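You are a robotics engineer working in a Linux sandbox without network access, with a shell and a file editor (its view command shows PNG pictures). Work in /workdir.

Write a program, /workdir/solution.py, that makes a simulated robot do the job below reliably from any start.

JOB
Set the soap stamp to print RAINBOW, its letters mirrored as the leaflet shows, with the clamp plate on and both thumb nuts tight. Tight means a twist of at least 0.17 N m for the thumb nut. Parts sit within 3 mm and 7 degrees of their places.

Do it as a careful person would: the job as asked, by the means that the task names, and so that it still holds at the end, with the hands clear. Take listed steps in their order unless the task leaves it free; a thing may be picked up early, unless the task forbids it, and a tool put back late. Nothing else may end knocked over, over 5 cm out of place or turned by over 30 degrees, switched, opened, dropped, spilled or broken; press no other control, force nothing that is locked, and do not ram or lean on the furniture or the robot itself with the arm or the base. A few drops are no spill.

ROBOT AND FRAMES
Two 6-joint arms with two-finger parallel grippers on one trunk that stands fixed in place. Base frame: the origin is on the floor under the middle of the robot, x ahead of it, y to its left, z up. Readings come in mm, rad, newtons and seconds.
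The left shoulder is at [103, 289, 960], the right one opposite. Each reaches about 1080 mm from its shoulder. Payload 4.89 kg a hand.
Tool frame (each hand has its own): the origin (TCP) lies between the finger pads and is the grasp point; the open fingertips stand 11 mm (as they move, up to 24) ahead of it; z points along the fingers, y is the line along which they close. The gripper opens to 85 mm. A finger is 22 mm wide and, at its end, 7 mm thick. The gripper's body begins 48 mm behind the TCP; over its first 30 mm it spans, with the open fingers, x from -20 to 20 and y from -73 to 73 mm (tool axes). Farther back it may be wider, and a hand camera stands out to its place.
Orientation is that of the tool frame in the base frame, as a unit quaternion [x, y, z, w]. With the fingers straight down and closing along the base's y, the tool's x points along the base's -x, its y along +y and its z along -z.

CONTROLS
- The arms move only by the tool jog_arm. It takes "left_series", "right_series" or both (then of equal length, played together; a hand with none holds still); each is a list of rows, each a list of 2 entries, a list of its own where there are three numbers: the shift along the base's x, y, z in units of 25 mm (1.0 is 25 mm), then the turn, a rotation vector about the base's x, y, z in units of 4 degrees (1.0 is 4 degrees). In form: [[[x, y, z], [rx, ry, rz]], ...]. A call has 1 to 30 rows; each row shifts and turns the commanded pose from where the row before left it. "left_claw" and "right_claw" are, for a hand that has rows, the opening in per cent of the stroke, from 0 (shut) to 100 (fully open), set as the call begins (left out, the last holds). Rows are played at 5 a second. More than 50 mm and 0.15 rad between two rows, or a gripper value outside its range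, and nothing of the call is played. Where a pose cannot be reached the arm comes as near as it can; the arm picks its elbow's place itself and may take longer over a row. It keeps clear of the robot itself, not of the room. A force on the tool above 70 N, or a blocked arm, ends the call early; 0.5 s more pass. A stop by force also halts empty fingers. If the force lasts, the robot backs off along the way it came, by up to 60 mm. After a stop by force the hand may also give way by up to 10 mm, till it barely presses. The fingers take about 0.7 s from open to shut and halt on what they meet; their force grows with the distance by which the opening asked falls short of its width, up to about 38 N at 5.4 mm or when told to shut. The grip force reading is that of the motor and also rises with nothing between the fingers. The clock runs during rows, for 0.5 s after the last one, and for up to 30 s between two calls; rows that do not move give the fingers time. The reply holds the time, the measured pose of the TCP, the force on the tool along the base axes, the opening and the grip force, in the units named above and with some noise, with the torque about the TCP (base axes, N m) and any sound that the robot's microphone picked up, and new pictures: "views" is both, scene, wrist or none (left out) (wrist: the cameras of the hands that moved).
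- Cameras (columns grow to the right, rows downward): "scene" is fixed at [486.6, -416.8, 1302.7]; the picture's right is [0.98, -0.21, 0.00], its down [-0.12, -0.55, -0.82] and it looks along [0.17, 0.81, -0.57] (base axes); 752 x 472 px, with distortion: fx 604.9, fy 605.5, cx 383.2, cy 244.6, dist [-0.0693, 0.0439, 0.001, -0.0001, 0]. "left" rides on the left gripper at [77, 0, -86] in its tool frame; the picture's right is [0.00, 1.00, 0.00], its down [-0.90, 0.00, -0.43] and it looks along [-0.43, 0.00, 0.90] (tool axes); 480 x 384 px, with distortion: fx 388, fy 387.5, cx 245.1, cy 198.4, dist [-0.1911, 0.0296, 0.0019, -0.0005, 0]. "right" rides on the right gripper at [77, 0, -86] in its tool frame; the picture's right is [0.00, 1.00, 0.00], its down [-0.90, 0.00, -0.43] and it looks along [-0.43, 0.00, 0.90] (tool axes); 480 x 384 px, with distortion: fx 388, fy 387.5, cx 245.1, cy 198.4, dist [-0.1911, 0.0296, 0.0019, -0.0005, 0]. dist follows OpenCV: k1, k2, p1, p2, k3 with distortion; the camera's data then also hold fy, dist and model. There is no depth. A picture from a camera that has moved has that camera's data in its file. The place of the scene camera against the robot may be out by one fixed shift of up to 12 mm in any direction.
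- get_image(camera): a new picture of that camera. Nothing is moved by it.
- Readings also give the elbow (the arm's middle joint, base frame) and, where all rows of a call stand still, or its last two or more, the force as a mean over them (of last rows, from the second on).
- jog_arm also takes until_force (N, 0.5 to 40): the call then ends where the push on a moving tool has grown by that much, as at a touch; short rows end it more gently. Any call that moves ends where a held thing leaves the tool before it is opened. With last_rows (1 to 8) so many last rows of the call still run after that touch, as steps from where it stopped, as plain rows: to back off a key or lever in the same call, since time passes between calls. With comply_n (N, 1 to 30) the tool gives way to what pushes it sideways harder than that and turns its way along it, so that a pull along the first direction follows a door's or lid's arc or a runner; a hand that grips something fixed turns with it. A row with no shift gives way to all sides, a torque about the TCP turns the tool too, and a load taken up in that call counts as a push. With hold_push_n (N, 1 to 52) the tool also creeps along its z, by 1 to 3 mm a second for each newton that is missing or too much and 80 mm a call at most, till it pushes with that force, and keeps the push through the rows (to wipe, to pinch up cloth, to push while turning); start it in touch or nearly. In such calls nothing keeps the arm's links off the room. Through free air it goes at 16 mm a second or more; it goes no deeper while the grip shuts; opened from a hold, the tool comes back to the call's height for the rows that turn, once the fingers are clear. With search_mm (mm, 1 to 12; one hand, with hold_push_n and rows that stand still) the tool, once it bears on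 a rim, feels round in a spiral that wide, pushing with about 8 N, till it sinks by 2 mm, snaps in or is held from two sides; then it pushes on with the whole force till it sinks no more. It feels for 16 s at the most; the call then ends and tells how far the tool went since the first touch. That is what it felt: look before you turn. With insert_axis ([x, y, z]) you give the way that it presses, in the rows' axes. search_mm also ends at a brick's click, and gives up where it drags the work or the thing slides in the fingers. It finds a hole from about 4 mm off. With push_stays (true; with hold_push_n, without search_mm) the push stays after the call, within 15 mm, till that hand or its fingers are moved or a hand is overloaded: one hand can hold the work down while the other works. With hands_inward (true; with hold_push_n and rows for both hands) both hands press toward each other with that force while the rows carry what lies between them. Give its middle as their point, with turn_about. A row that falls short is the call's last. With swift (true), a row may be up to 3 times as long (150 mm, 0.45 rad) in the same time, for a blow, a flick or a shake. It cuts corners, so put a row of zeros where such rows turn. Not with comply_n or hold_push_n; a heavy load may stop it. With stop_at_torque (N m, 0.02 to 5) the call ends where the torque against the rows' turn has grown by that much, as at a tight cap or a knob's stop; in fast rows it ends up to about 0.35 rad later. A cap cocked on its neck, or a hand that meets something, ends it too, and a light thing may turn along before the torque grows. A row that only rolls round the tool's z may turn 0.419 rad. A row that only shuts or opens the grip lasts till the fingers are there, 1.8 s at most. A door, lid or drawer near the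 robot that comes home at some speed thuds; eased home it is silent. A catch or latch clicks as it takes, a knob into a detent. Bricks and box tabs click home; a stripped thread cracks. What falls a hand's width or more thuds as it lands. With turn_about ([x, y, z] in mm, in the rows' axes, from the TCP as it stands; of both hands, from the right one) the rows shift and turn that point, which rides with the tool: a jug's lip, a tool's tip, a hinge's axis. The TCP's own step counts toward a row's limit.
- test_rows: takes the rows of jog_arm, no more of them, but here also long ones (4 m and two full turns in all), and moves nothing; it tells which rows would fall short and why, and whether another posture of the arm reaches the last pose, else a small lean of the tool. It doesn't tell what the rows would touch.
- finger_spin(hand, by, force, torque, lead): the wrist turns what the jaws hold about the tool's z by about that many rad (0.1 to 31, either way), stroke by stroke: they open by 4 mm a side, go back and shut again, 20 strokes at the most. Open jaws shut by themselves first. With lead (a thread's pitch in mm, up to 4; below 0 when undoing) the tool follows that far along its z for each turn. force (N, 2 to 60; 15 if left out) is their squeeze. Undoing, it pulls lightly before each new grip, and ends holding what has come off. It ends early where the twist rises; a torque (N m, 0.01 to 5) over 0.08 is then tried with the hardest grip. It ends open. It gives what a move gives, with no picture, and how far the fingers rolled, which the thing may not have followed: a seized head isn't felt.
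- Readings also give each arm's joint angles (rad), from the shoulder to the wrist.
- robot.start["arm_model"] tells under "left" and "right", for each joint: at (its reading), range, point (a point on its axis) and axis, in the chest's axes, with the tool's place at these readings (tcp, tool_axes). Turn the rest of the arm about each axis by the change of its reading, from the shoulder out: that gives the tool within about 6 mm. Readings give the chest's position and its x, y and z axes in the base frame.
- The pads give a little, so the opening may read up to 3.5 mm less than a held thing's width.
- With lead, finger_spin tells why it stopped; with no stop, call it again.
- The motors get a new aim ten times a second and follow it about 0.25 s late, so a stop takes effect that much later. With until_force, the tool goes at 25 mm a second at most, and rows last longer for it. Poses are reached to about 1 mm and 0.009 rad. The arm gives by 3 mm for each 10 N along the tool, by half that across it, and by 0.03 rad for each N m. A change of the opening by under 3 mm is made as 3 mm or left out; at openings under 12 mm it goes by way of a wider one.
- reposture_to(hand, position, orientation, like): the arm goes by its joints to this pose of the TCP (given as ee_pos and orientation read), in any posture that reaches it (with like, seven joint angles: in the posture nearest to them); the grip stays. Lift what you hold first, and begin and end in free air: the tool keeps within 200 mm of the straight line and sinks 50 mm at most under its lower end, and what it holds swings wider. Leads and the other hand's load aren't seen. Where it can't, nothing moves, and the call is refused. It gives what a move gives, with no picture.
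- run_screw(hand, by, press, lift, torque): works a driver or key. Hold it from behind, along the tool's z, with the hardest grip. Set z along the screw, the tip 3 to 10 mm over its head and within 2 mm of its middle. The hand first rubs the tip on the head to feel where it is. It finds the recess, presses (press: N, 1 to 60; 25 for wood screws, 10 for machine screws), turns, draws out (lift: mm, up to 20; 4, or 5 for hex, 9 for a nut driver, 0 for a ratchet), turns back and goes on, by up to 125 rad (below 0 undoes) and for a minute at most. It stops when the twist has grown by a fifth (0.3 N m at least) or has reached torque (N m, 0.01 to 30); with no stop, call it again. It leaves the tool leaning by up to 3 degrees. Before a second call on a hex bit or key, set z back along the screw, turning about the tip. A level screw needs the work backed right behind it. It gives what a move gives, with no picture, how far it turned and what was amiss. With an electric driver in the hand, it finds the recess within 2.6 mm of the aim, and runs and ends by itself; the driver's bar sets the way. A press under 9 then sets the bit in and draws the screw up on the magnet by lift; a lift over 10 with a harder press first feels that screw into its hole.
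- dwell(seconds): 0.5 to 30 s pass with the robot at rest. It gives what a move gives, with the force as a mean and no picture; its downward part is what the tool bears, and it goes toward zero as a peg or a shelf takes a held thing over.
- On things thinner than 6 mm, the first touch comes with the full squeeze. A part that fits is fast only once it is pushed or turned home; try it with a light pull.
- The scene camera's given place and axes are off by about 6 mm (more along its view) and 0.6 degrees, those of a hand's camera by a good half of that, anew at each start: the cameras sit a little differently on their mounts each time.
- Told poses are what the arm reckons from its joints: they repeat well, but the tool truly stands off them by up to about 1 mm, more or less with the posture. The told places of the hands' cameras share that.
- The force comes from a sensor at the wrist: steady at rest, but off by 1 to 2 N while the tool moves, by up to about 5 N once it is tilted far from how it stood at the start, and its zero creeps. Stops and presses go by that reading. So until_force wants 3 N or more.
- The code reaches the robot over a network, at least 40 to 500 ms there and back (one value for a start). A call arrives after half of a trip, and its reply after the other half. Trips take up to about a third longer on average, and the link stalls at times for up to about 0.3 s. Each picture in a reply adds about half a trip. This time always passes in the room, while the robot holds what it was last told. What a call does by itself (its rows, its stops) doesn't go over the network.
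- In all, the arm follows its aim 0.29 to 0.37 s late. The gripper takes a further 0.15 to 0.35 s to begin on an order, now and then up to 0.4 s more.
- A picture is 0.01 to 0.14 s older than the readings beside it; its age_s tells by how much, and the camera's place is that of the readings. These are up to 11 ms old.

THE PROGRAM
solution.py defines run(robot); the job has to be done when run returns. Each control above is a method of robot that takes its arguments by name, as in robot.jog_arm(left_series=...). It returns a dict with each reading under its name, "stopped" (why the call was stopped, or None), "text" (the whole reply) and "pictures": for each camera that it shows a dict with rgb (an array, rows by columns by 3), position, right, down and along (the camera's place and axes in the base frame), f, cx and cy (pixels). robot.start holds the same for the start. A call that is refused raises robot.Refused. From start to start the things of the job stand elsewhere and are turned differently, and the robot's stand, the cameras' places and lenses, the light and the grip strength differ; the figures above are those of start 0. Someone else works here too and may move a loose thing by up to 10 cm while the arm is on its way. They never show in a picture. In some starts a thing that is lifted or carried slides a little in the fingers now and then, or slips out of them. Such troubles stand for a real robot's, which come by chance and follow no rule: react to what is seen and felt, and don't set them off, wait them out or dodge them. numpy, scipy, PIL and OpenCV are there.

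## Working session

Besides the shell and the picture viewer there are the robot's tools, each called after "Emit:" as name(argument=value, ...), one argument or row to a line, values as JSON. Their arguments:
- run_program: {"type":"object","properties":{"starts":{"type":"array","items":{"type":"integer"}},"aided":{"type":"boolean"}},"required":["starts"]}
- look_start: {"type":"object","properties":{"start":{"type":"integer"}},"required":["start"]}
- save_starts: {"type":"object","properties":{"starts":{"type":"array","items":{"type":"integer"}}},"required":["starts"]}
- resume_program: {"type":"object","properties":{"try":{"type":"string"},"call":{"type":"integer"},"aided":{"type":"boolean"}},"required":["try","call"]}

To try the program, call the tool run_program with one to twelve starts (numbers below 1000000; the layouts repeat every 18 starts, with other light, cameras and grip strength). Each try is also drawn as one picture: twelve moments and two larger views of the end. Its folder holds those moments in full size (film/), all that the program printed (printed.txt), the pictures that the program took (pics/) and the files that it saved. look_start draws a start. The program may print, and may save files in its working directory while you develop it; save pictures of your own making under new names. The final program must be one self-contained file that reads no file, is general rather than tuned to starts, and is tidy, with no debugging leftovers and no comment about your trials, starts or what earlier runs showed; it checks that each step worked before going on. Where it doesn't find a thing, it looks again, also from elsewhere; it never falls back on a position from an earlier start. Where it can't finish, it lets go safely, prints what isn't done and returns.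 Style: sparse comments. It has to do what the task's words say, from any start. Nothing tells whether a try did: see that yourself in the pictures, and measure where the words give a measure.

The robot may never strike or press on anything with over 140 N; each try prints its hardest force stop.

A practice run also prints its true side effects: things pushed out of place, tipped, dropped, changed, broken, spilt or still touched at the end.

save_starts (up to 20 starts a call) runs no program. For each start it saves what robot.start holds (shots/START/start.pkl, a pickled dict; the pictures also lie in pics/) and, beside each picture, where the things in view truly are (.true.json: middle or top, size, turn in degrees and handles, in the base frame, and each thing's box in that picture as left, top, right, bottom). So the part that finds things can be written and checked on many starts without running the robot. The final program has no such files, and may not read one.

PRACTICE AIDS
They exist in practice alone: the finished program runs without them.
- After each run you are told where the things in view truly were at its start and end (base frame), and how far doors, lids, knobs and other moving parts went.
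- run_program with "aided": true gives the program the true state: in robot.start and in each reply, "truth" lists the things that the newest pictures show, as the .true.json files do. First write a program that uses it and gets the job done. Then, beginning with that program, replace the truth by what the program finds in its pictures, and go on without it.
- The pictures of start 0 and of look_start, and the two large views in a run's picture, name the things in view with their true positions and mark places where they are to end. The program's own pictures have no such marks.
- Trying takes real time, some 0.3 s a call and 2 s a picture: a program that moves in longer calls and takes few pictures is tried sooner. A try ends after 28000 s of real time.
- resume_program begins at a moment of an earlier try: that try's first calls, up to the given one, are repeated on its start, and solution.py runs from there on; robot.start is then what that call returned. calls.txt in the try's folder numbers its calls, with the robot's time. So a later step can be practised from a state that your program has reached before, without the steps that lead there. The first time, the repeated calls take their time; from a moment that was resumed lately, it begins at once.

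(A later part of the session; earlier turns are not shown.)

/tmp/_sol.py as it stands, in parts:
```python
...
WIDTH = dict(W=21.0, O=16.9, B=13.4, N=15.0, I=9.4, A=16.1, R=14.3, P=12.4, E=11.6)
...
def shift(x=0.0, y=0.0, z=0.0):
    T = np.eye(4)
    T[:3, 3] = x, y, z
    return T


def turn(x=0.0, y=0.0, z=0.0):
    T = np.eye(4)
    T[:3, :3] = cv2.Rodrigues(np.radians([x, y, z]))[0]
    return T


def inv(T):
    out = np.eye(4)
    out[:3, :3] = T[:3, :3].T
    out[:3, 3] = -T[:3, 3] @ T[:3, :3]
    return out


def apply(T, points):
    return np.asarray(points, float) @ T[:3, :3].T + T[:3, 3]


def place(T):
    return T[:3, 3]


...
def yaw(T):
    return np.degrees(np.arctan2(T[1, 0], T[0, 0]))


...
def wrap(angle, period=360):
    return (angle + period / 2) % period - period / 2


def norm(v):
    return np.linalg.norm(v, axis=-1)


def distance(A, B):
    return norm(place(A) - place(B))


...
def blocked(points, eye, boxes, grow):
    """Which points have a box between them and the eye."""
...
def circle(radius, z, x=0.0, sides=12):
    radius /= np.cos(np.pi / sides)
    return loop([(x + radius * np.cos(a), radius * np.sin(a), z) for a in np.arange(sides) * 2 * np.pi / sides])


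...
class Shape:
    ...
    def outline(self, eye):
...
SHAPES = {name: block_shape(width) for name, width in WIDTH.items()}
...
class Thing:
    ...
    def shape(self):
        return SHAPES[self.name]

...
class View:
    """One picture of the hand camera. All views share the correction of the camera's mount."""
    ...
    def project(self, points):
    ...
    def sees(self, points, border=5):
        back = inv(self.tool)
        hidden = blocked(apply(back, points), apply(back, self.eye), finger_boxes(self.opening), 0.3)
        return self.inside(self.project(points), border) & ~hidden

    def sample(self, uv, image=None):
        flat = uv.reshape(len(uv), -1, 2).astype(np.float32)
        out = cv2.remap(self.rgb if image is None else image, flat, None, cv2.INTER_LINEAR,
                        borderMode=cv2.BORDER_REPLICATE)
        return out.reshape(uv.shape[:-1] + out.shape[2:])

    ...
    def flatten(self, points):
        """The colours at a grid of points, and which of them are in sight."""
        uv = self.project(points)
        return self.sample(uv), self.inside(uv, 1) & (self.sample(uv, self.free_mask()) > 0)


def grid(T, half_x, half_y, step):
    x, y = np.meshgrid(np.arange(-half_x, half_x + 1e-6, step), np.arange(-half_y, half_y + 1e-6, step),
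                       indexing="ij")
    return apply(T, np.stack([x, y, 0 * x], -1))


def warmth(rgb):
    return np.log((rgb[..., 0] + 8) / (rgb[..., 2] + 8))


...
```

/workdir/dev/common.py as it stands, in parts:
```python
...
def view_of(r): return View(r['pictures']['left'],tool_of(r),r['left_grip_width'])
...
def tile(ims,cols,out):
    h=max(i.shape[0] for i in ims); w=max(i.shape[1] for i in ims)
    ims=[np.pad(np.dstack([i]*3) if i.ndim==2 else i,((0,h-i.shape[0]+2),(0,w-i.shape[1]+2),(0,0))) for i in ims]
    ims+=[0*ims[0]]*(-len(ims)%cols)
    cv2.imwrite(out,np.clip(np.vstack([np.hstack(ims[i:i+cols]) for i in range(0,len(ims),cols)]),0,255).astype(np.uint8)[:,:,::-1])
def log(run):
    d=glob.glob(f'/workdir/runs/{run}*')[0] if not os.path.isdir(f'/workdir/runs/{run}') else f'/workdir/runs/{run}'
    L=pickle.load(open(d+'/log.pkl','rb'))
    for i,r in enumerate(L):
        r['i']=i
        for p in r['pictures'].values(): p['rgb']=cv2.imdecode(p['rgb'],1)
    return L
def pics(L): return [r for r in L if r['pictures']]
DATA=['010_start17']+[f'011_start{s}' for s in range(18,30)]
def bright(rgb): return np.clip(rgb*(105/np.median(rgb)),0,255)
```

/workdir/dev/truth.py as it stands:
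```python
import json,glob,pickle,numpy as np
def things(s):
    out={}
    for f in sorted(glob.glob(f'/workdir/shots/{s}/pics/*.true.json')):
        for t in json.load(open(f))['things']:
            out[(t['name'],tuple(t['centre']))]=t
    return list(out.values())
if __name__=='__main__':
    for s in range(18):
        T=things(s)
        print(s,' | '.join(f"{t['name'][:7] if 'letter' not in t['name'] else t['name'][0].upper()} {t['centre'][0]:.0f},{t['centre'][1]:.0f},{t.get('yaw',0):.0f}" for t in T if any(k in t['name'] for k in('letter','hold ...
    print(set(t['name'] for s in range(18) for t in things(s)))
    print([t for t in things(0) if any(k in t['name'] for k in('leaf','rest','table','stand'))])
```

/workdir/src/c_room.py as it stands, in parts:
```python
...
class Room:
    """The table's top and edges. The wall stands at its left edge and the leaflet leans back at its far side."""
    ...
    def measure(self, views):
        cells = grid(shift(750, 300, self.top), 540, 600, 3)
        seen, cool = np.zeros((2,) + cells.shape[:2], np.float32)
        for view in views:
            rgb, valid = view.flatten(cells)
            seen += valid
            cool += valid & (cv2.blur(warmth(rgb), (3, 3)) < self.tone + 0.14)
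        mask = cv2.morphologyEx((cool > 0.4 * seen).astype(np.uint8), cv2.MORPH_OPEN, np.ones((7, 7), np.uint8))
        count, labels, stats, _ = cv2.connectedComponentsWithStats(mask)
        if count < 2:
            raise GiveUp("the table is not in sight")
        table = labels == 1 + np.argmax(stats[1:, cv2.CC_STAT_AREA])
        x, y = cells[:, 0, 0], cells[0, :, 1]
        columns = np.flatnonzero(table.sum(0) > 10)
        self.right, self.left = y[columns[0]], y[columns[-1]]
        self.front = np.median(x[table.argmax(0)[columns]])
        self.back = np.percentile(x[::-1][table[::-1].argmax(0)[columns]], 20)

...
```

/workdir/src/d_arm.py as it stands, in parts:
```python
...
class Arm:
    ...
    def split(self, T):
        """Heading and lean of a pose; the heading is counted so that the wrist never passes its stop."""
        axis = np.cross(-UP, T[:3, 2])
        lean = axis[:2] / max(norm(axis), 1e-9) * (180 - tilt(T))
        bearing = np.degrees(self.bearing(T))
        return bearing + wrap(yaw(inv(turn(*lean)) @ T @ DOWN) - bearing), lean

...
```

View /workdir/view/a.png

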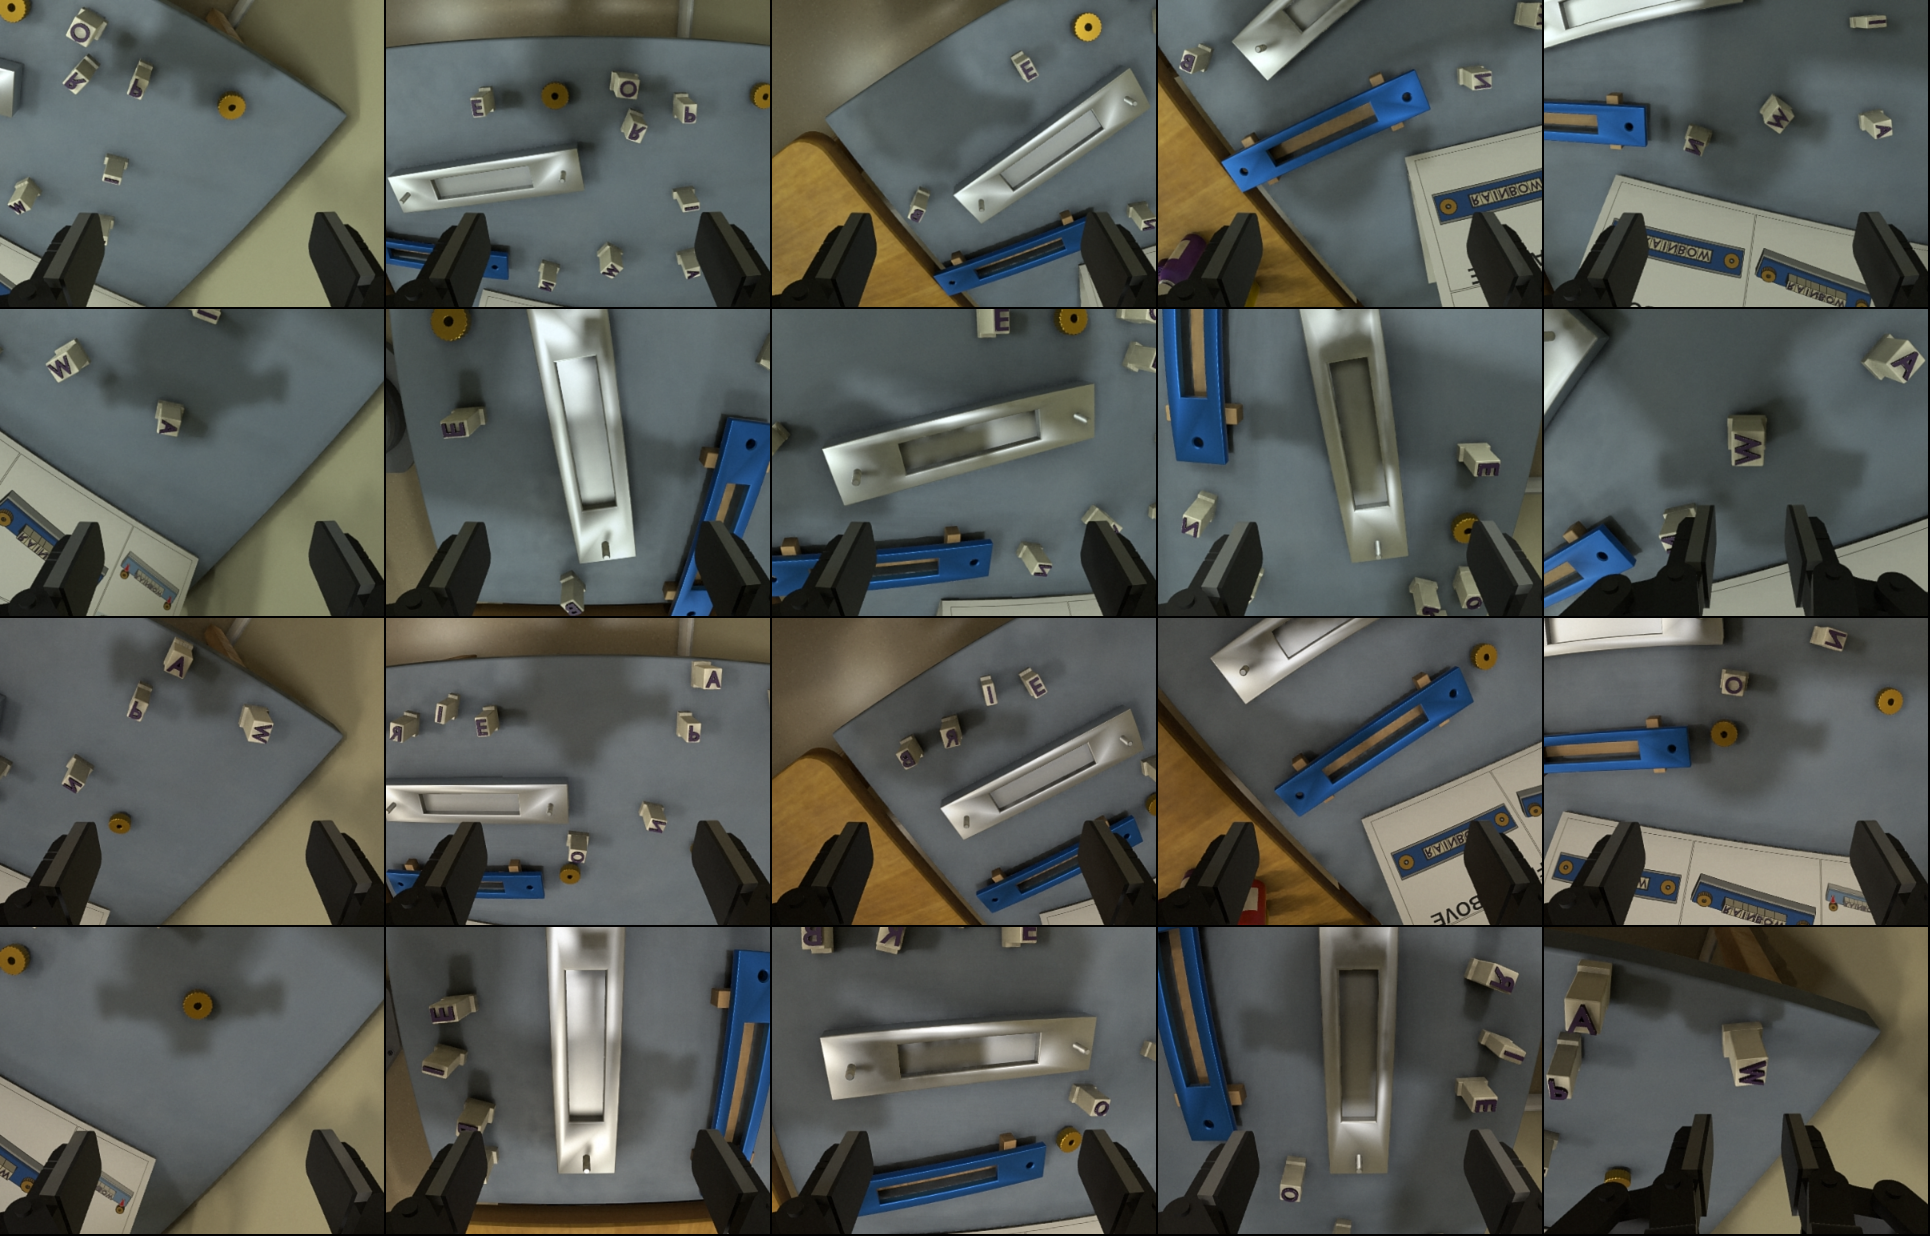

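```bash
cd /workdir; git init -q . 2>/dev/null; printf 'runs\nshots\npics\nview\nstart0\n__pycache__\n*.pkl\n' > .gitignore; mv src/d_arm.py src/e_arm.py; cat > src/d_vision.py <<'E'


# Fitting a shape's edges to pictures

FLAT = (5, 5, 0.001, 0.001, 0.001, 10)
LOOSE = (5, 5, 5, 10, 10, 10)


def match_edges(view, thing, others, reach):
    """For the thing's edge points in sight: the points, the pixel gradient across the edge, and where the edge shows."""
    eye = apply(inv(thing.pose), view.eye)
    points, tangents = thing.shape.outline(eye)
    keep = ~blocked(points, eye, thing.shape.boxes, -0.25)
    points, tangents = apply(thing.pose, points[keep]), tangents[keep] @ thing.pose[:3, :3].T
    keep = view.sees(points)
    for other in others:
        if other is not thing and distance(other.pose, thing.pose) < other.shape.radius + thing.shape.radius + 40:
            back = inv(other.pose)
            keep &= ~blocked(apply(back, points), apply(back, view.eye), other.shape.boxes, -0.2)
    uv = view.project(points)
    jacobian = np.stack([view.project(points + 0.1 * axis) - uv for axis in np.eye(3)], -1) / 0.1
    along = np.einsum("nij,nj->ni", jacobian, tangents)
    keep &= norm(along) > 0.3 * view.focal[0] / norm(points - view.eye)
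    if not keep.any():
        return np.zeros((0, 3)), np.zeros((0, 3)), np.zeros(0)
    points, uv, jacobian, along = points[keep], uv[keep], jacobian[keep], along[keep] / norm(along[keep])[:, None]
    across = along[:, ::-1] * (-1, 1)
    steps = np.arange(-reach - 1.25, reach + 1.3, 0.5)
    taps = uv[:, None, None] + across[:, None, None] * steps[:, None, None]
    profile = view.sample(taps + along[:, None, None] * np.arange(-1.5, 2)[:, None]).mean(2)
    strength, steps = norm(profile[:, 3:] - profile[:, :-3]), (steps[3:] + steps[:-3]) / 2
    before, middle, after = strength[:, :-2], strength[:, 1:-1], strength[:, 2:]
    peaks = np.where((middle >= before) & (middle > after) & (middle > 8), np.sqrt(middle), 0)
    pick = np.arange(len(points)), np.argmax(peaks * np.exp(-(steps[1:-1] / reach) ** 2), 1)
    offset = steps[1:-1][pick[1]] + 0.25 * (before - after)[pick] / np.minimum(before - 2 * middle + after, -1e-6)[pick]
    return points, np.einsum("ni,nij->nj", across, jacobian), np.where(peaks[pick] > 0, offset, np.nan)


def support(view, thing, others=()):
    """The share of the thing's edge points in sight that lie on an edge of the picture, and their number."""
    offset = match_edges(view, thing, others, 2)[2]
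    return float(np.nansum(np.exp(-(offset / 1.0) ** 2)) / max(len(offset), 1)), len(offset)


def twist_rows(points, gradient, frame):
    return np.hstack([gradient @ frame[:3, :3], np.radians(np.cross(points - place(frame), gradient)) @ frame[:3, :3]])


def solve(rows, offsets, spread, so_far, scale):
    prior, step = np.diag(1 / np.square(spread)), np.zeros(len(spread))
    for _ in range(8):
        weight = 1 / (1 + ((rows @ step - offsets) / scale) ** 2)
        step = np.linalg.solve(rows.T @ (rows * weight[:, None]) + prior, rows.T @ (weight * offsets) - prior @ so_far)
    return step


def nudge(frame, step):
    return frame @ shift(*step[:3]) @ turn(*step[3:]) @ inv(frame)


def fit(thing, views, others=(), spread=FLAT, axes=np.eye(4), reaches=(4, 2.5, 2, 1.5)):
    """Moves the thing till its edges match; spread is how far it may shift along and turn about the given axes."""
    total = np.zeros(6)
    for reach in reaches:
        frame = axes.copy()
        frame[:3, 3] = thing.middle
        points, gradient, offsets = map(np.concatenate, zip(*[match_edges(v, thing, others, reach) for v in views]))
        found = np.isfinite(offsets)
        step = solve(twist_rows(points[found], gradient[found], frame), offsets[found], spread, total, reach / 4)
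        thing.pose = nudge(frame, step) @ thing.pose
        total += step


def calibrate(views, things):
    """Fits the camera's mount and the table's height together with the things. Returns how far the table rose."""
    spread = np.r_[2, 2, 2, 0.4, 0.4, 0.4, 2, np.tile(FLAT, len(things))]
    total = np.zeros(len(spread))
    for reach in (6, 5, 4, 3, 2.5, 2, 1.5, 1.5):
        rows, offsets = [], []
        for view, (k, thing) in product(views, enumerate(things)):
            points, gradient, offset = match_edges(view, thing, things, reach)
            found = np.isfinite(offset)
            if found.sum() > max(5, 0.55 * len(found)):
                part = np.zeros((found.sum(), len(spread)))
                part[:, :6] = -twist_rows(points[found], gradient[found], view.pose)
                part[:, 6] = gradient[found, 2]
                part[:, 7 + 6 * k:13 + 6 * k] = twist_rows(points[found], gradient[found], shift(*thing.middle))
                rows.append(part)
                offsets.append(offset[found])
        step = solve(np.vstack(rows), np.concatenate(offsets), spread, total, reach / 4)
        View.mount = View.mount @ nudge(np.eye(4), step[:6])
        for thing, move in zip(things, step[7:].reshape(-1, 6)):
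            thing.pose = shift(z=step[6]) @ nudge(shift(*thing.middle), move) @ thing.pose
        total += step
    return total[6]


# Finding things

def arc(x, y, radius_x, radius_y, start, end):
    return [(x + radius_x * np.cos(a), y + radius_y * np.sin(a)) for a in np.radians(np.linspace(start, end, 17))]


# The middle lines of the strokes of each mirrored letter, seen from above.
STROKES = dict(
    W=[[(-7.7, 7), (-3.7, -5), (0, 6), (3.7, -5), (7.7, 7)]],
    O=[arc(0, 0, 5.7, 5.7, 0, 360)],
    B=[[(3.7, -7), (3.7, 7)], [(3.7, 5.8)] + arc(0, 3.1, 2.4, 2.7, 90, 270) + [(3.7, 0.4)],
       arc(-0.6, -2.7, 3.2, 3.1, 90, 270) + [(3.7, -5.8)]],
    N=[[(-4.8, 7), (-4.8, -5.5), (4.8, 5.5), (4.8, -7)]],
    I=[[(0, -7), (0, 7)]],
    A=[[(-5.1, -7), (0, 5.5), (5.1, -7)], [(-3, -1.9), (3, -1.9)]],
    R=[[(4.3, -7), (4.3, 7)], [(4.3, 5.8)] + arc(1.7, 2.9, 2.9, 2.9, 90, 270) + [(4.3, 0)], [(1.5, -0.5), (-3.5, -7)]],
    P=[[(3.5, -7), (3.5, 7)], [(3.5, 5.8)] + arc(0, 2.9, 3, 2.9, 90, 270) + [(3.5, 0)]],
    E=[[(2.8, -7), (2.8, 7)]] + [[(2.8, y), (-2.9, y)] for y in (-5.8, 0, 5.8)])
GLYPH_HEIGHT, GLYPH_STEP, GLYPH_HALF, GLYPH_PLAY = 35.0, 0.6, 18, 4


def glyph_ink(name, points):
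    """1 on the letter and 0 beside it, at points of the block's frame."""
    gap = np.full(points.shape[:-1], np.inf)
    for stroke in STROKES[name]:
        for a, b in zip(np.array(stroke, float), np.array(stroke[1:], float)):
            t = np.clip((points[..., :2] - a) @ (b - a) / ((b - a) @ (b - a)), 0, 1)
            gap = np.minimum(gap, norm(points[..., :2] - a - t[..., None] * (b - a)))
    return 1 / (1 + np.exp(np.maximum(gap - 1.5, abs(points[..., 1]) - 7.2) / 0.35))


@lru_cache(None)
def glyph_templates():
    labels, inks, faces = list(product(STROKES, range(0, 360, 5))), [], []
    for name, angle in labels:
        points = grid(turn(z=-angle), GLYPH_HALF * GLYPH_STEP, GLYPH_HALF * GLYPH_STEP, GLYPH_STEP).reshape(-1, 3)
        inks.append(glyph_ink(name, points))
        faces.append((abs(points[:, 0]) < WIDTH[name] / 2 - 0.4) & (abs(points[:, 1]) < 8.6))
    disc = np.tile(norm(points) < 11.5, (len(labels), 1))
    return labels, np.array(inks, np.float32), np.array(faces, np.float32), disc.astype(np.float32)


def correlation(patches, inks, masks):
    """Of each patch with each template, inside that template's mask."""
    patches = patches - patches.mean(1, keepdims=True)
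    count = masks.sum(1)
    inks = (inks - ((inks * masks).sum(1) / count)[:, None]) * masks
    variance = np.square(patches) @ masks.T - np.square(patches @ masks.T) / count
    return patches @ inks.T / np.sqrt(np.maximum(variance, 1e-6)) / norm(inks)


def purple(rgb):
    return np.log((rgb[..., 0] + 8) ** 0.6 * (rgb[..., 2] + 8) ** 0.4 / (rgb[..., 1] + 8))


def read_glyph(view, frame):
    """The likeliest letters around the origin of a frame in the letters' plane: (score, name, pose of the block)."""
    labels, inks, faces, disc = glyph_templates()
    half, size = (GLYPH_HALF + GLYPH_PLAY) * GLYPH_STEP, 2 * GLYPH_HALF + 1
    rgb = view.sample(view.project(grid(frame, half, half, GLYPH_STEP)))
    hue, dark = [np.lib.stride_tricks.sliding_window_view(image, (size, size)).reshape(-1, size * size)
                 for image in (purple(rgb), -rgb[..., 1])]
    scores = (correlation(hue, inks, disc) + correlation(dark, inks, faces)) / 2
    best, found = scores.max(0), []
    for k in np.argsort(-best):
        name, angle = labels[k]
        if best[k] < best.max() - 0.08:
            break
        period = 180 if name in "ONI" else 360
        if all(other != name or abs(wrap(angle - yaw(inv(frame) @ T), period)) > 17 for _, other, T in found):
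            x, y = (np.array(divmod(scores[:, k].argmax(), 2 * GLYPH_PLAY + 1)) - GLYPH_PLAY) * GLYPH_STEP
            found.append((float(best[k]), name, frame @ shift(x, y, -GLYPH_HEIGHT) @ turn(z=angle)))
    return found[:10]


def table_map(view, room, height, step):
    """The view laid flat at a height over the table: points, colours, and where the table is in sight."""
    points = grid(shift(room.front + 190, room.left - 300, room.top + height), 215, 320, step)
    rgb, valid = view.flatten(points)
    return points, rgb, valid & room.holds(points, -10)


def find_blocks(view, room, others):
    points, rgb, valid = table_map(view, room, GLYPH_HEIGHT, 1.0)
    hue = purple(rgb) * valid
    ink = np.clip(cv2.GaussianBlur(hue, (0, 0), 1) - cv2.blur(hue, (41, 41)) / (cv2.blur(1.0 * valid, (41, 41)) + 1e-6), 0, 1)
    ink *= valid & (abs(warmth(rgb) - room.tone) < 0.55)
    _, _, stats, _ = cv2.connectedComponentsWithStats(
        cv2.morphologyEx((ink > 0.09).astype(np.uint8), cv2.MORPH_CLOSE, np.ones((5, 5), np.uint8)))
    found = []
    for left, top, width, height, area in stats[1:]:
        if not 20 < area < 420 or max(width, height) > 30:
            continue
        centre = points[top, left] + ((height - 1) / 2, (width - 1) / 2, 0)
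        if not view.sees(apply(shift(*centre), circle(8, 0))[:, 0]).all():
            continue
        options = []
        for score, name, pose in read_glyph(view, shift(*centre)):
            if score > 0.45:
                block = Thing(name, pose, norm(view.eye - centre))
                fit(block, [view], others, (1.5, 1.5, 0.001, 0.001, 0.001, 6), reaches=(2.5, 2, 1.5))
                options.append((score, support(view, block, others)[0], block))
        if options:
            score, share, block = max(options, key=lambda o: o[0] + 0.4 * o[1])
            block.dbg = score, share, options #DBG
            if score > 0.55 and share > 0.3:
                found.append(block)
    return found


def find_nuts(view, room, others):
    points, rgb, valid = table_map(view, room, 10, 1.0)
    brass = cv2.morphologyEx(((warmth(rgb) > room.tone + 1.0) & valid).astype(np.uint8), cv2.MORPH_CLOSE, np.ones((9, 9)))
    _, _, stats, centres = cv2.connectedComponentsWithStats(brass)
    found = []
    for (_, _, width, height, area), (column, line) in zip(stats[1:], centres[1:]):
        if 330 < area < 950 and 20 < min(width, height) and max(width, height) < 42:
            nut = Thing("nut", shift(*(points[0, 0] + (line, column, -10))))
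            nut.seen_from = norm(view.eye - nut.middle)
            fit(nut, [view], others, (3, 3, 0.001, 0.001, 0.001, 0.001))
            nut.dbg = support(view, nut, others) #DBG
            if support(view, nut, others)[0] > 0.4:
                found.append(nut)
    return found


def find_bar(name, views, room, height):
    """Where the holder or the plate lies, roughly."""
    total, seen = 0, 0
    for view in views:
        points, rgb, valid = table_map(view, room, height, 2.0)
        cast = warmth(rgb) - room.tone
        if name == "plate":
            match = np.clip(-cast / 0.6, 0, 1)
        else:
            glare = rgb[..., 1] / np.median(rgb[..., 1][valid]) - 1.3 if valid.any() else 0
            match = np.clip(np.maximum(cast / 0.2, glare / 0.3), 0, 1)
        total, seen = total + (2 * match - 1) * valid, seen + valid
    evidence = (total / np.maximum(seen, 1) - 0.3 * (seen == 0)).astype(np.float32)
    half_x, half_y = SHAPES[name].hull.max(0)[:2]
    best = (-np.inf, None)
    for angle in np.arange(-180, 0, 2.0):
        local = abs(grid(turn(z=-angle), 120, 120, 2.0))
        beyond = np.maximum(local[..., 0] - half_x, local[..., 1] - half_y)
        kernel = np.where(beyond < 0, 1.0, -1.0 * (beyond < 12))
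        if name == "plate":
            kernel[(local[..., 0] < 55) & (local[..., 1] < 10)] = 0
        response = cv2.filter2D(evidence, -1, kernel / abs(kernel).sum(), borderType=cv2.BORDER_CONSTANT)
        at = np.unravel_index(response.argmax(), response.shape)
        if response[at] > best[0]:
            best = (response[at], shift(*points[at][:2], room.top) @ turn(z=angle))
    return best
E
python3 - <<'E'
s=open('/workdir/src/c_room.py').read()
a=s.index("        self.back = np.percentile"); 
s=s[:a]+'''        far = x[::-1][table[::-1].argmax(0)[columns]]
        lines = product(np.arange(-0.45, 0.46, 0.015), np.arange(far.min(), far.max(), 2))
        self.slant, self.back = max(lines, key=lambda l: np.sum(abs(far - l[1] - l[0] * (y[columns] - self.left + 300)) < 5))

    def behind(self, points):
        """How far points lie beyond the leaflet's foot."""
        return points[..., 0] - self.back - self.slant * (points[..., 1] - self.left + 300)

    def holds(self, points, margin=0.0):
        x, y = points[..., 0], points[..., 1]
        return (np.minimum.reduce([x - self.front, self.left - y, y - self.right]) > margin) & (self.behind(points) < -max(margin, 0))

    def gap(self, points):
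        y, height = points[:, 1], points[:, 2] - self.top
        beside = np.minimum(np.maximum(y - self.right + 20, height - 25), np.maximum(y - self.right + 75, height - 130))
        leaflet = 0.8 * (0.7 * height - self.behind(points)) - 6
        return min(height.min(), (self.left - y).min(), leaflet.min(), beside.min())
'''
open('/workdir/src/c_room.py','w').write(s)
E
cat > dev/t3.py <<'E'
from common import *
from truth import things
def truth_of(L,r):
    T={}
    for q in L[:r['i']+1]+L[r['i']+1:][::-1][:0]:
        pass
ims=[]
for run in DATA:
    L=log(run); P=pics(L); s=int(run.split('start')[1])
    room=Room(view_of(P[0])); V=[view_of(r) for r in P[1:7]]; room.measure(V)
    tr=things(s%18); t0=time.time(); out=[]
    for name,key,h in(('holder','stamp holder',12),('plate','clamp plate',19)):
        sc,T=find_bar(name,V,room,h); t=[t for t in tr if t['name']==key][0]
        out.append(f"{name} {sc:.2f} {place(T)[:2]-t['centre'][:2]} {wrap(yaw(T)-t['yaw'],180):.1f}")
    print(s,round(room.back-room.front),round(room.slant,2),out,round(time.time()-t0,1))
    acc=0;n=0
    for v in V:
        pts=grid(shift(room.front+220,room.left-300,740),260,340,2); rgb,ok=v.flatten(pts); acc=acc+rgb*ok[...,None]; n=n+ok[...,None]
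    im=acc/np.maximum(n,1)*1.3; im[~room.holds(pts)]*=(1,.6,.6); ims.append(im[::-1,::-1])
tile(ims,5,'view/a.png')
E
python3 dev/t3.py
```

```text
17 368 -0.07 ['holder 0.67 [ 5. -1.] 0.0', 'plate 0.80 [0. 0.] 1.0'] 0.7
18 404 0.02 ['holder 0.64 [ 1. -3.] 0.0', 'plate 0.71 [-3. -3.] 1.0'] 0.7
19 399 0.11 ['holder 0.64 [ 7. -6.] -2.0', 'plate 0.73 [ 3. -1.] 0.0'] 0.7
20 399 -0.1 ['holder 0.71 [ 2. -5.] 0.0', 'plate 0.83 [-2. -4.] 0.0'] 0.7
21 358 0.06 ['holder 0.73 [ 0. -3.] -1.0', 'plate 0.82 [-3. -1.] -1.0'] 0.7
22 358 0.29 ['holder 0.74 [8. 1.] -1.0', 'plate 0.78 [5. 4.] 1.0'] 0.7
23 362 0.09 ['holder 0.75 [ 2. -1.] 0.0', 'plate 0.79 [-2.  0.] -1.0'] 0.7
24 380 0.05 ['holder 0.67 [ 0. -3.] -1.0', 'plate 0.80 [-3. -1.] 1.0'] 0.7
25 397 -0.12 ['holder 0.62 [ 6. -5.] 0.0', 'plate 0.74 [ 1. -2.] -2.0'] 0.7
26 369 -0.04 ['holder 0.73 [-2. -3.] -1.0', 'plate 0.83 [-4. -3.] 0.0'] 0.7
27 382 0.2 ['holder 0.73 [1. 3.] 0.0', 'plate 0.81 [-1.  5.] 0.0'] 0.7
28 363 -0.28 ['holder 0.64 [ 7. -3.] -3.0', 'plate 0.80 [5. 0.] 0.0'] 0.7
29 372 0.2 ['holder 0.79 [6. 2.] 0.0', 'plate 0.79 [ 1. -3.] 0.0'] 0.7
```

View /workdir/view/a.png

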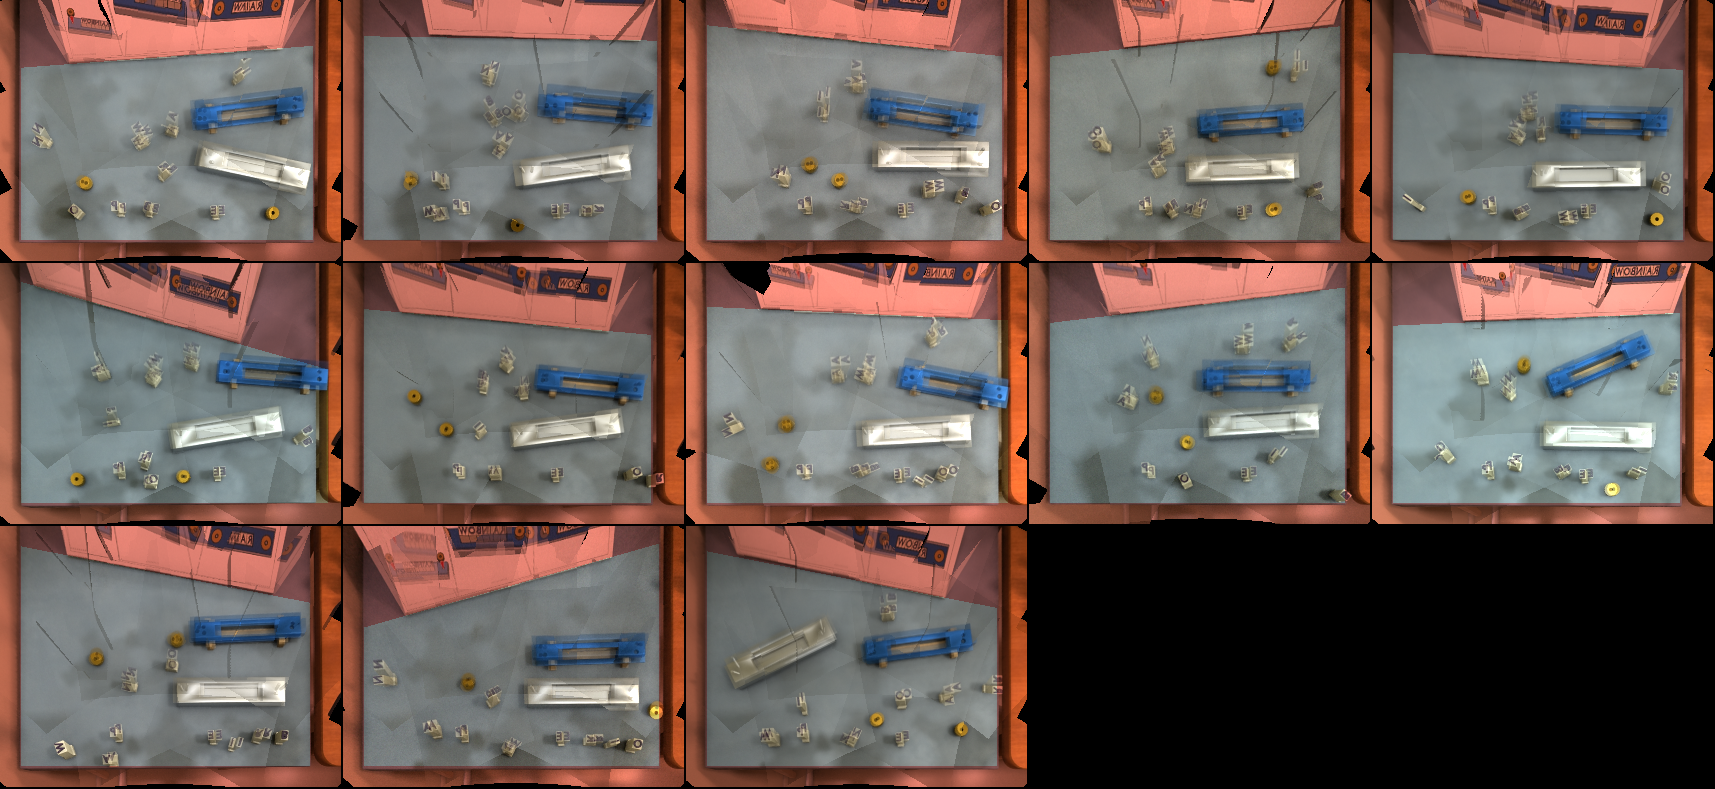

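```bash
cd /workdir; cat > dev/t4.py <<'E'
from common import *
from truth import things
import collections
stat=collections.Counter(); bad=[]; sc=[]; t0=time.time()
runs=DATA if len(sys.argv)<2 else [r for r in DATA if r.split('start')[1] in sys.argv[1:]]
for run in runs:
    L=log(run); P=pics(L); s=int(run.split('start')[1])
    room=Room(view_of(P[0])); V=[view_of(r) for r in P]; room.measure(V[1:7])
    tr={}
    for r in L:
        for t in (r.get('truth') or {}).get('things',[]) if isinstance(r.get('truth'),dict) else r.get('truth') or []:
            if 'letter' in t['name'] or 'nut' in t['name']: tr.setdefault((t['name'],round(t['centre'][0]/15),round(t['centre'][1]/15)),t)
    tr=list(tr.values())
    for vi,v in enumerate(V):
        if vi==0: continue
        F=find_blocks(v,room,[])+find_nuts(v,room,[])
        used=set()
        for f in F:
            d=[norm(place(f.pose)[:2]-t['centre'][:2]) for t in tr]; k=int(np.argmin(d)); t=tr[k]; used.add(k)
            nm='nut' if 'nut' in t['name'] else t['name'][0].upper(); kind='far' if f.seen_from>260 else 'near'
            da=0 if nm=='nut' else wrap(yaw(f.pose)-t['yaw'],180 if nm in 'ONI' else 360)
            res='false' if d[k]>12 else 'name' if nm!=f.name else 'yaw' if abs(da)>8 else 'ok'
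            stat[kind,res]+=1; sc.append((nm,kind,res,f.dbg[0],f.dbg[1],da))
            if res!='ok': print(s,vi,res,nm,f.name,round(f.seen_from),f'{d[k]:.1f} {da:.0f}',[(round(a,2),round(b,2),c.name,round(yaw(c.pose))) for a,b,c in f.dbg[2]][:5] if f.name!='nut' else f.dbg); bad.append((v,f.middle))
        for k,t in enumerate(tr):
            c=np.array(t['centre']); c[2]=t['foot_top_z'][1]
            if k not in used and v.sees(apply(shift(*c),circle(16,0))[:,0],8).all():
                kind='far' if norm(v.eye-c)>260 else 'near'; stat[kind,'miss']+=1; print(s,vi,'miss',t['name'],round(norm(v.eye-c))); bad.append((v,c))
print(sorted(stat.items()),time.time()-t0)
for nm in list(WIDTH)+['nut']:
    for kind in('near','far'):
        a=np.array([x[3:] for x in sc if x[0]==nm and x[1]==kind and x[2]=='ok'])
        if len(a): print(nm,kind,len(a),'score',np.percentile(a[:,0],[0,10,50]),'sup',np.percentile(a[:,1],[0,10,50]),'yaw',np.percentile(abs(a[:,2]),[50,90,100]))
ims=[]
for v,c in bad[:48]:
    u,w=v.project(c); ims.append(cv2.resize(cv2.getRectSubPix(bright(v.rgb).astype(np.float32),(60,60),(float(u),float(w))),None,fx=2.5,fy=2.5,interpolation=cv2.INTER_CUBIC))
if ims: tile(ims,12,'view/a.png')
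E
python3 dev/t4.py 2>&1 | tail -90
```

```text
17 21 miss thumb nut 248
18 19 miss thumb nut 180
20 4 false I P 271 96.6 -44 [(0.59, 0.12, 'A', 172), (0.59, 0.12, 'P', 64), (0.58, 0.13, 'A', -164), (0.58, 0.3, 'P', 45), (0.58, 0.11, 'A', 147)]
20 5 false I P 301 105.1 51 [(0.56, 0.31, 'P', 140), (0.56, 0.23, 'A', -141), (0.53, 0.28, 'R', -157), (0.52, 0.29, 'A', -119), (0.51, 0.26, 'A', -161)]
20 13 yaw P P 223 6.9 -99 [(0.7, 0.36, 'P', 162), (0.66, 0.65, 'P', 174), (0.65, 0.55, 'R', 174), (0.64, 0.31, 'A', -11), (0.64, 0.16, 'P', 136)]
20 21 miss thumb nut 215
21 20 miss thumb nut 181
23 4 false O W 271 171.8 -21 [(0.57, 0.32, 'W', -8), (0.53, 0.24, 'W', 21), (0.53, 0.35, 'E', -93), (0.51, 0.44, 'P', 177), (0.5, 0.24, 'W', -30)]
25 2 name N A 411 8.8 -16 [(0.71, 0.5, 'A', -82), (0.64, 0.48, 'I', 115), (0.64, 0.51, 'I', -94)]
26 3 miss thumb nut 281
26 14 miss thumb nut 182
27 17 false nut E 187 168.0 0 [(0.55, 0.34, 'E', -88), (0.49, 0.2, 'W', 25), (0.49, 0.31, 'R', -90), (0.49, 0.35, 'W', -22)]
28 2 miss w letter block 274
28 3 miss thumb nut 338
28 3 miss w letter block 272
28 7 miss thumb nut 296
28 8 miss w letter block 234
28 10 miss w letter block 169
28 14 miss thumb nut 231
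29 11 false A P 229 94.3 -97 [(0.6, 0.31, 'P', -87), (0.56, 0.26, 'A', -119), (0.56, 0.27, 'I', 95), (0.54, 0.23, 'R', 109), (0.54, 0.22, 'A', 116)]
[(('far', 'false'), 3), (('far', 'miss'), 5), (('far', 'name'), 1), (('far', 'ok'), 306), (('near', 'false'), 2), (('near', 'miss'), 8), (('near', 'ok'), 415), (('near', 'yaw'), 1)] 34.734344482421875
W near 41 score [0.79 0.85 0.88] sup [0.48 0.57 0.75] yaw [0.56 1.62 3.66]
W far 32 score [0.78 0.84 0.89] sup [0.66 0.71 0.79] yaw [0.68 1.4  2.03]
O near 28 score [0.81 0.84 0.89] sup [0.56 0.63 0.72] yaw [0.54 1.51 3.39]
O far 24 score [0.64 0.83 0.9 ] sup [0.57 0.66 0.79] yaw [0.66 1.79 4.13]
B near 37 score [0.7  0.77 0.86] sup [0.49 0.61 0.74] yaw [0.87 2.38 5.78]
B far 27 score [0.73 0.78 0.87] sup [0.61 0.72 0.76] yaw [0.66 1.91 3.03]
N near 31 score [0.81 0.83 0.87] sup [0.47 0.62 0.74] yaw [0.9  1.88 6.62]
N far 34 score [0.75 0.84 0.88] sup [0.66 0.72 0.8 ] yaw [0.61 1.43 3.5 ]
I near 41 score [0.72 0.85 0.9 ] sup [0.58 0.63 0.72] yaw [0.69 2.14 3.17]
I far 23 score [0.83 0.89 0.91] sup [0.67 0.74 0.82] yaw [0.84 1.79 6.06]
A near 39 score [0.84 0.87 0.91] sup [0.55 0.61 0.74] yaw [0.61 1.63 3.6 ]
A far 30 score [0.86 0.87 0.91] sup [0.68 0.73 0.82] yaw [0.56 1.6  2.78]
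R near 37 score [0.76 0.79 0.86] sup [0.53 0.59 0.73] yaw [0.95 2.55 3.81]
R far 28 score [0.75 0.82 0.88] sup [0.73 0.74 0.79] yaw [1.15 1.9  2.71]
P near 46 score [0.78 0.82 0.87] sup [0.48 0.6  0.78] yaw [0.68 2.11 5.4 ]
P far 16 score [0.91 0.92 0.93] sup [0.71 0.74 0.81] yaw [0.48 0.81 1.38]
E near 52 score [0.68 0.79 0.86] sup [0.49 0.59 0.74] yaw [0.5  1.56 4.29]
E far 26 score [0.87 0.88 0.92] sup [0.62 0.7  0.8 ] yaw [0.62 2.43 3.46]
nut near 63 score [0.4  0.5  0.68] sup [45.  61.2 64. ] yaw [0. 0. 0.]
nut far 66 score [0.57 0.74 0.82] sup [31.  49.5 64. ] yaw [0. 0. 0.]
```

```bash
cd /workdir; cp view/a.png view/b.png; cat >> dev/common.py <<'E'
def overlay(v,things,centre=None,size=80,zoom=4,others=()):
    im=bright(v.rgb).astype(np.float32)
    if centre is None: o=np.zeros(2); im=cv2.resize(im,None,fx=zoom,fy=zoom,interpolation=cv2.INTER_CUBIC)
    else:
        c=np.round(v.project(np.array(centre,float))); o=c-size//2
        im=cv2.resize(cv2.getRectSubPix(im,(size+1,size+1),(float(c[0]),float(c[1]))),None,fx=zoom,fy=zoom,interpolation=cv2.INTER_CUBIC)
    for t in things:
        P,g,off=match_edges(v,t,list(others) or things,2)
        for uv,f in zip((v.project(P)-o+.5)*zoom-.5,off):
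            cv2.circle(im,tuple(int(round(x)) for x in uv),1,(0,255,0) if abs(f)<.8 else (255,0,0),-1)
    return im
E
cat > dev/t5.py <<'E'
from common import *
ims=[]
for run in DATA[:8]:
    P=pics(log(run)); room=Room(view_of(P[0])); V=[view_of(r) for r in P]; room.measure(V[1:7])
    for r,v in zip(P,V):
        if any('nut' in n for n in r['note']):
            t=min([t for t in r['truth'] if 'nut' in t['name']] if isinstance(r['truth'],list) else [t for t in r['truth']['things'] if 'nut' in t['name']],key=lambda t:norm(v.eye-t['centre']))
            nut=Thing('nut',shift(*t['centre'][:2],740)); fit(nut,[v],[],(3,3,.001,.001,.001,.001))
            ims.append(overlay(v,[nut],nut.middle,80,3))
tile(ims,8,'view/a.png')
a=cv2.imread('view/a.png'); b=cv2.imread('view/b.png'); w=max(a.shape[1],b.shape[1])
cv2.imwrite('view/a.png',np.vstack([np.pad(x,((0,0),(0,w-x.shape[1]),(0,0))) for x in(b,a)]))
E
python3 dev/t5.py
```

```text
(no output)
```

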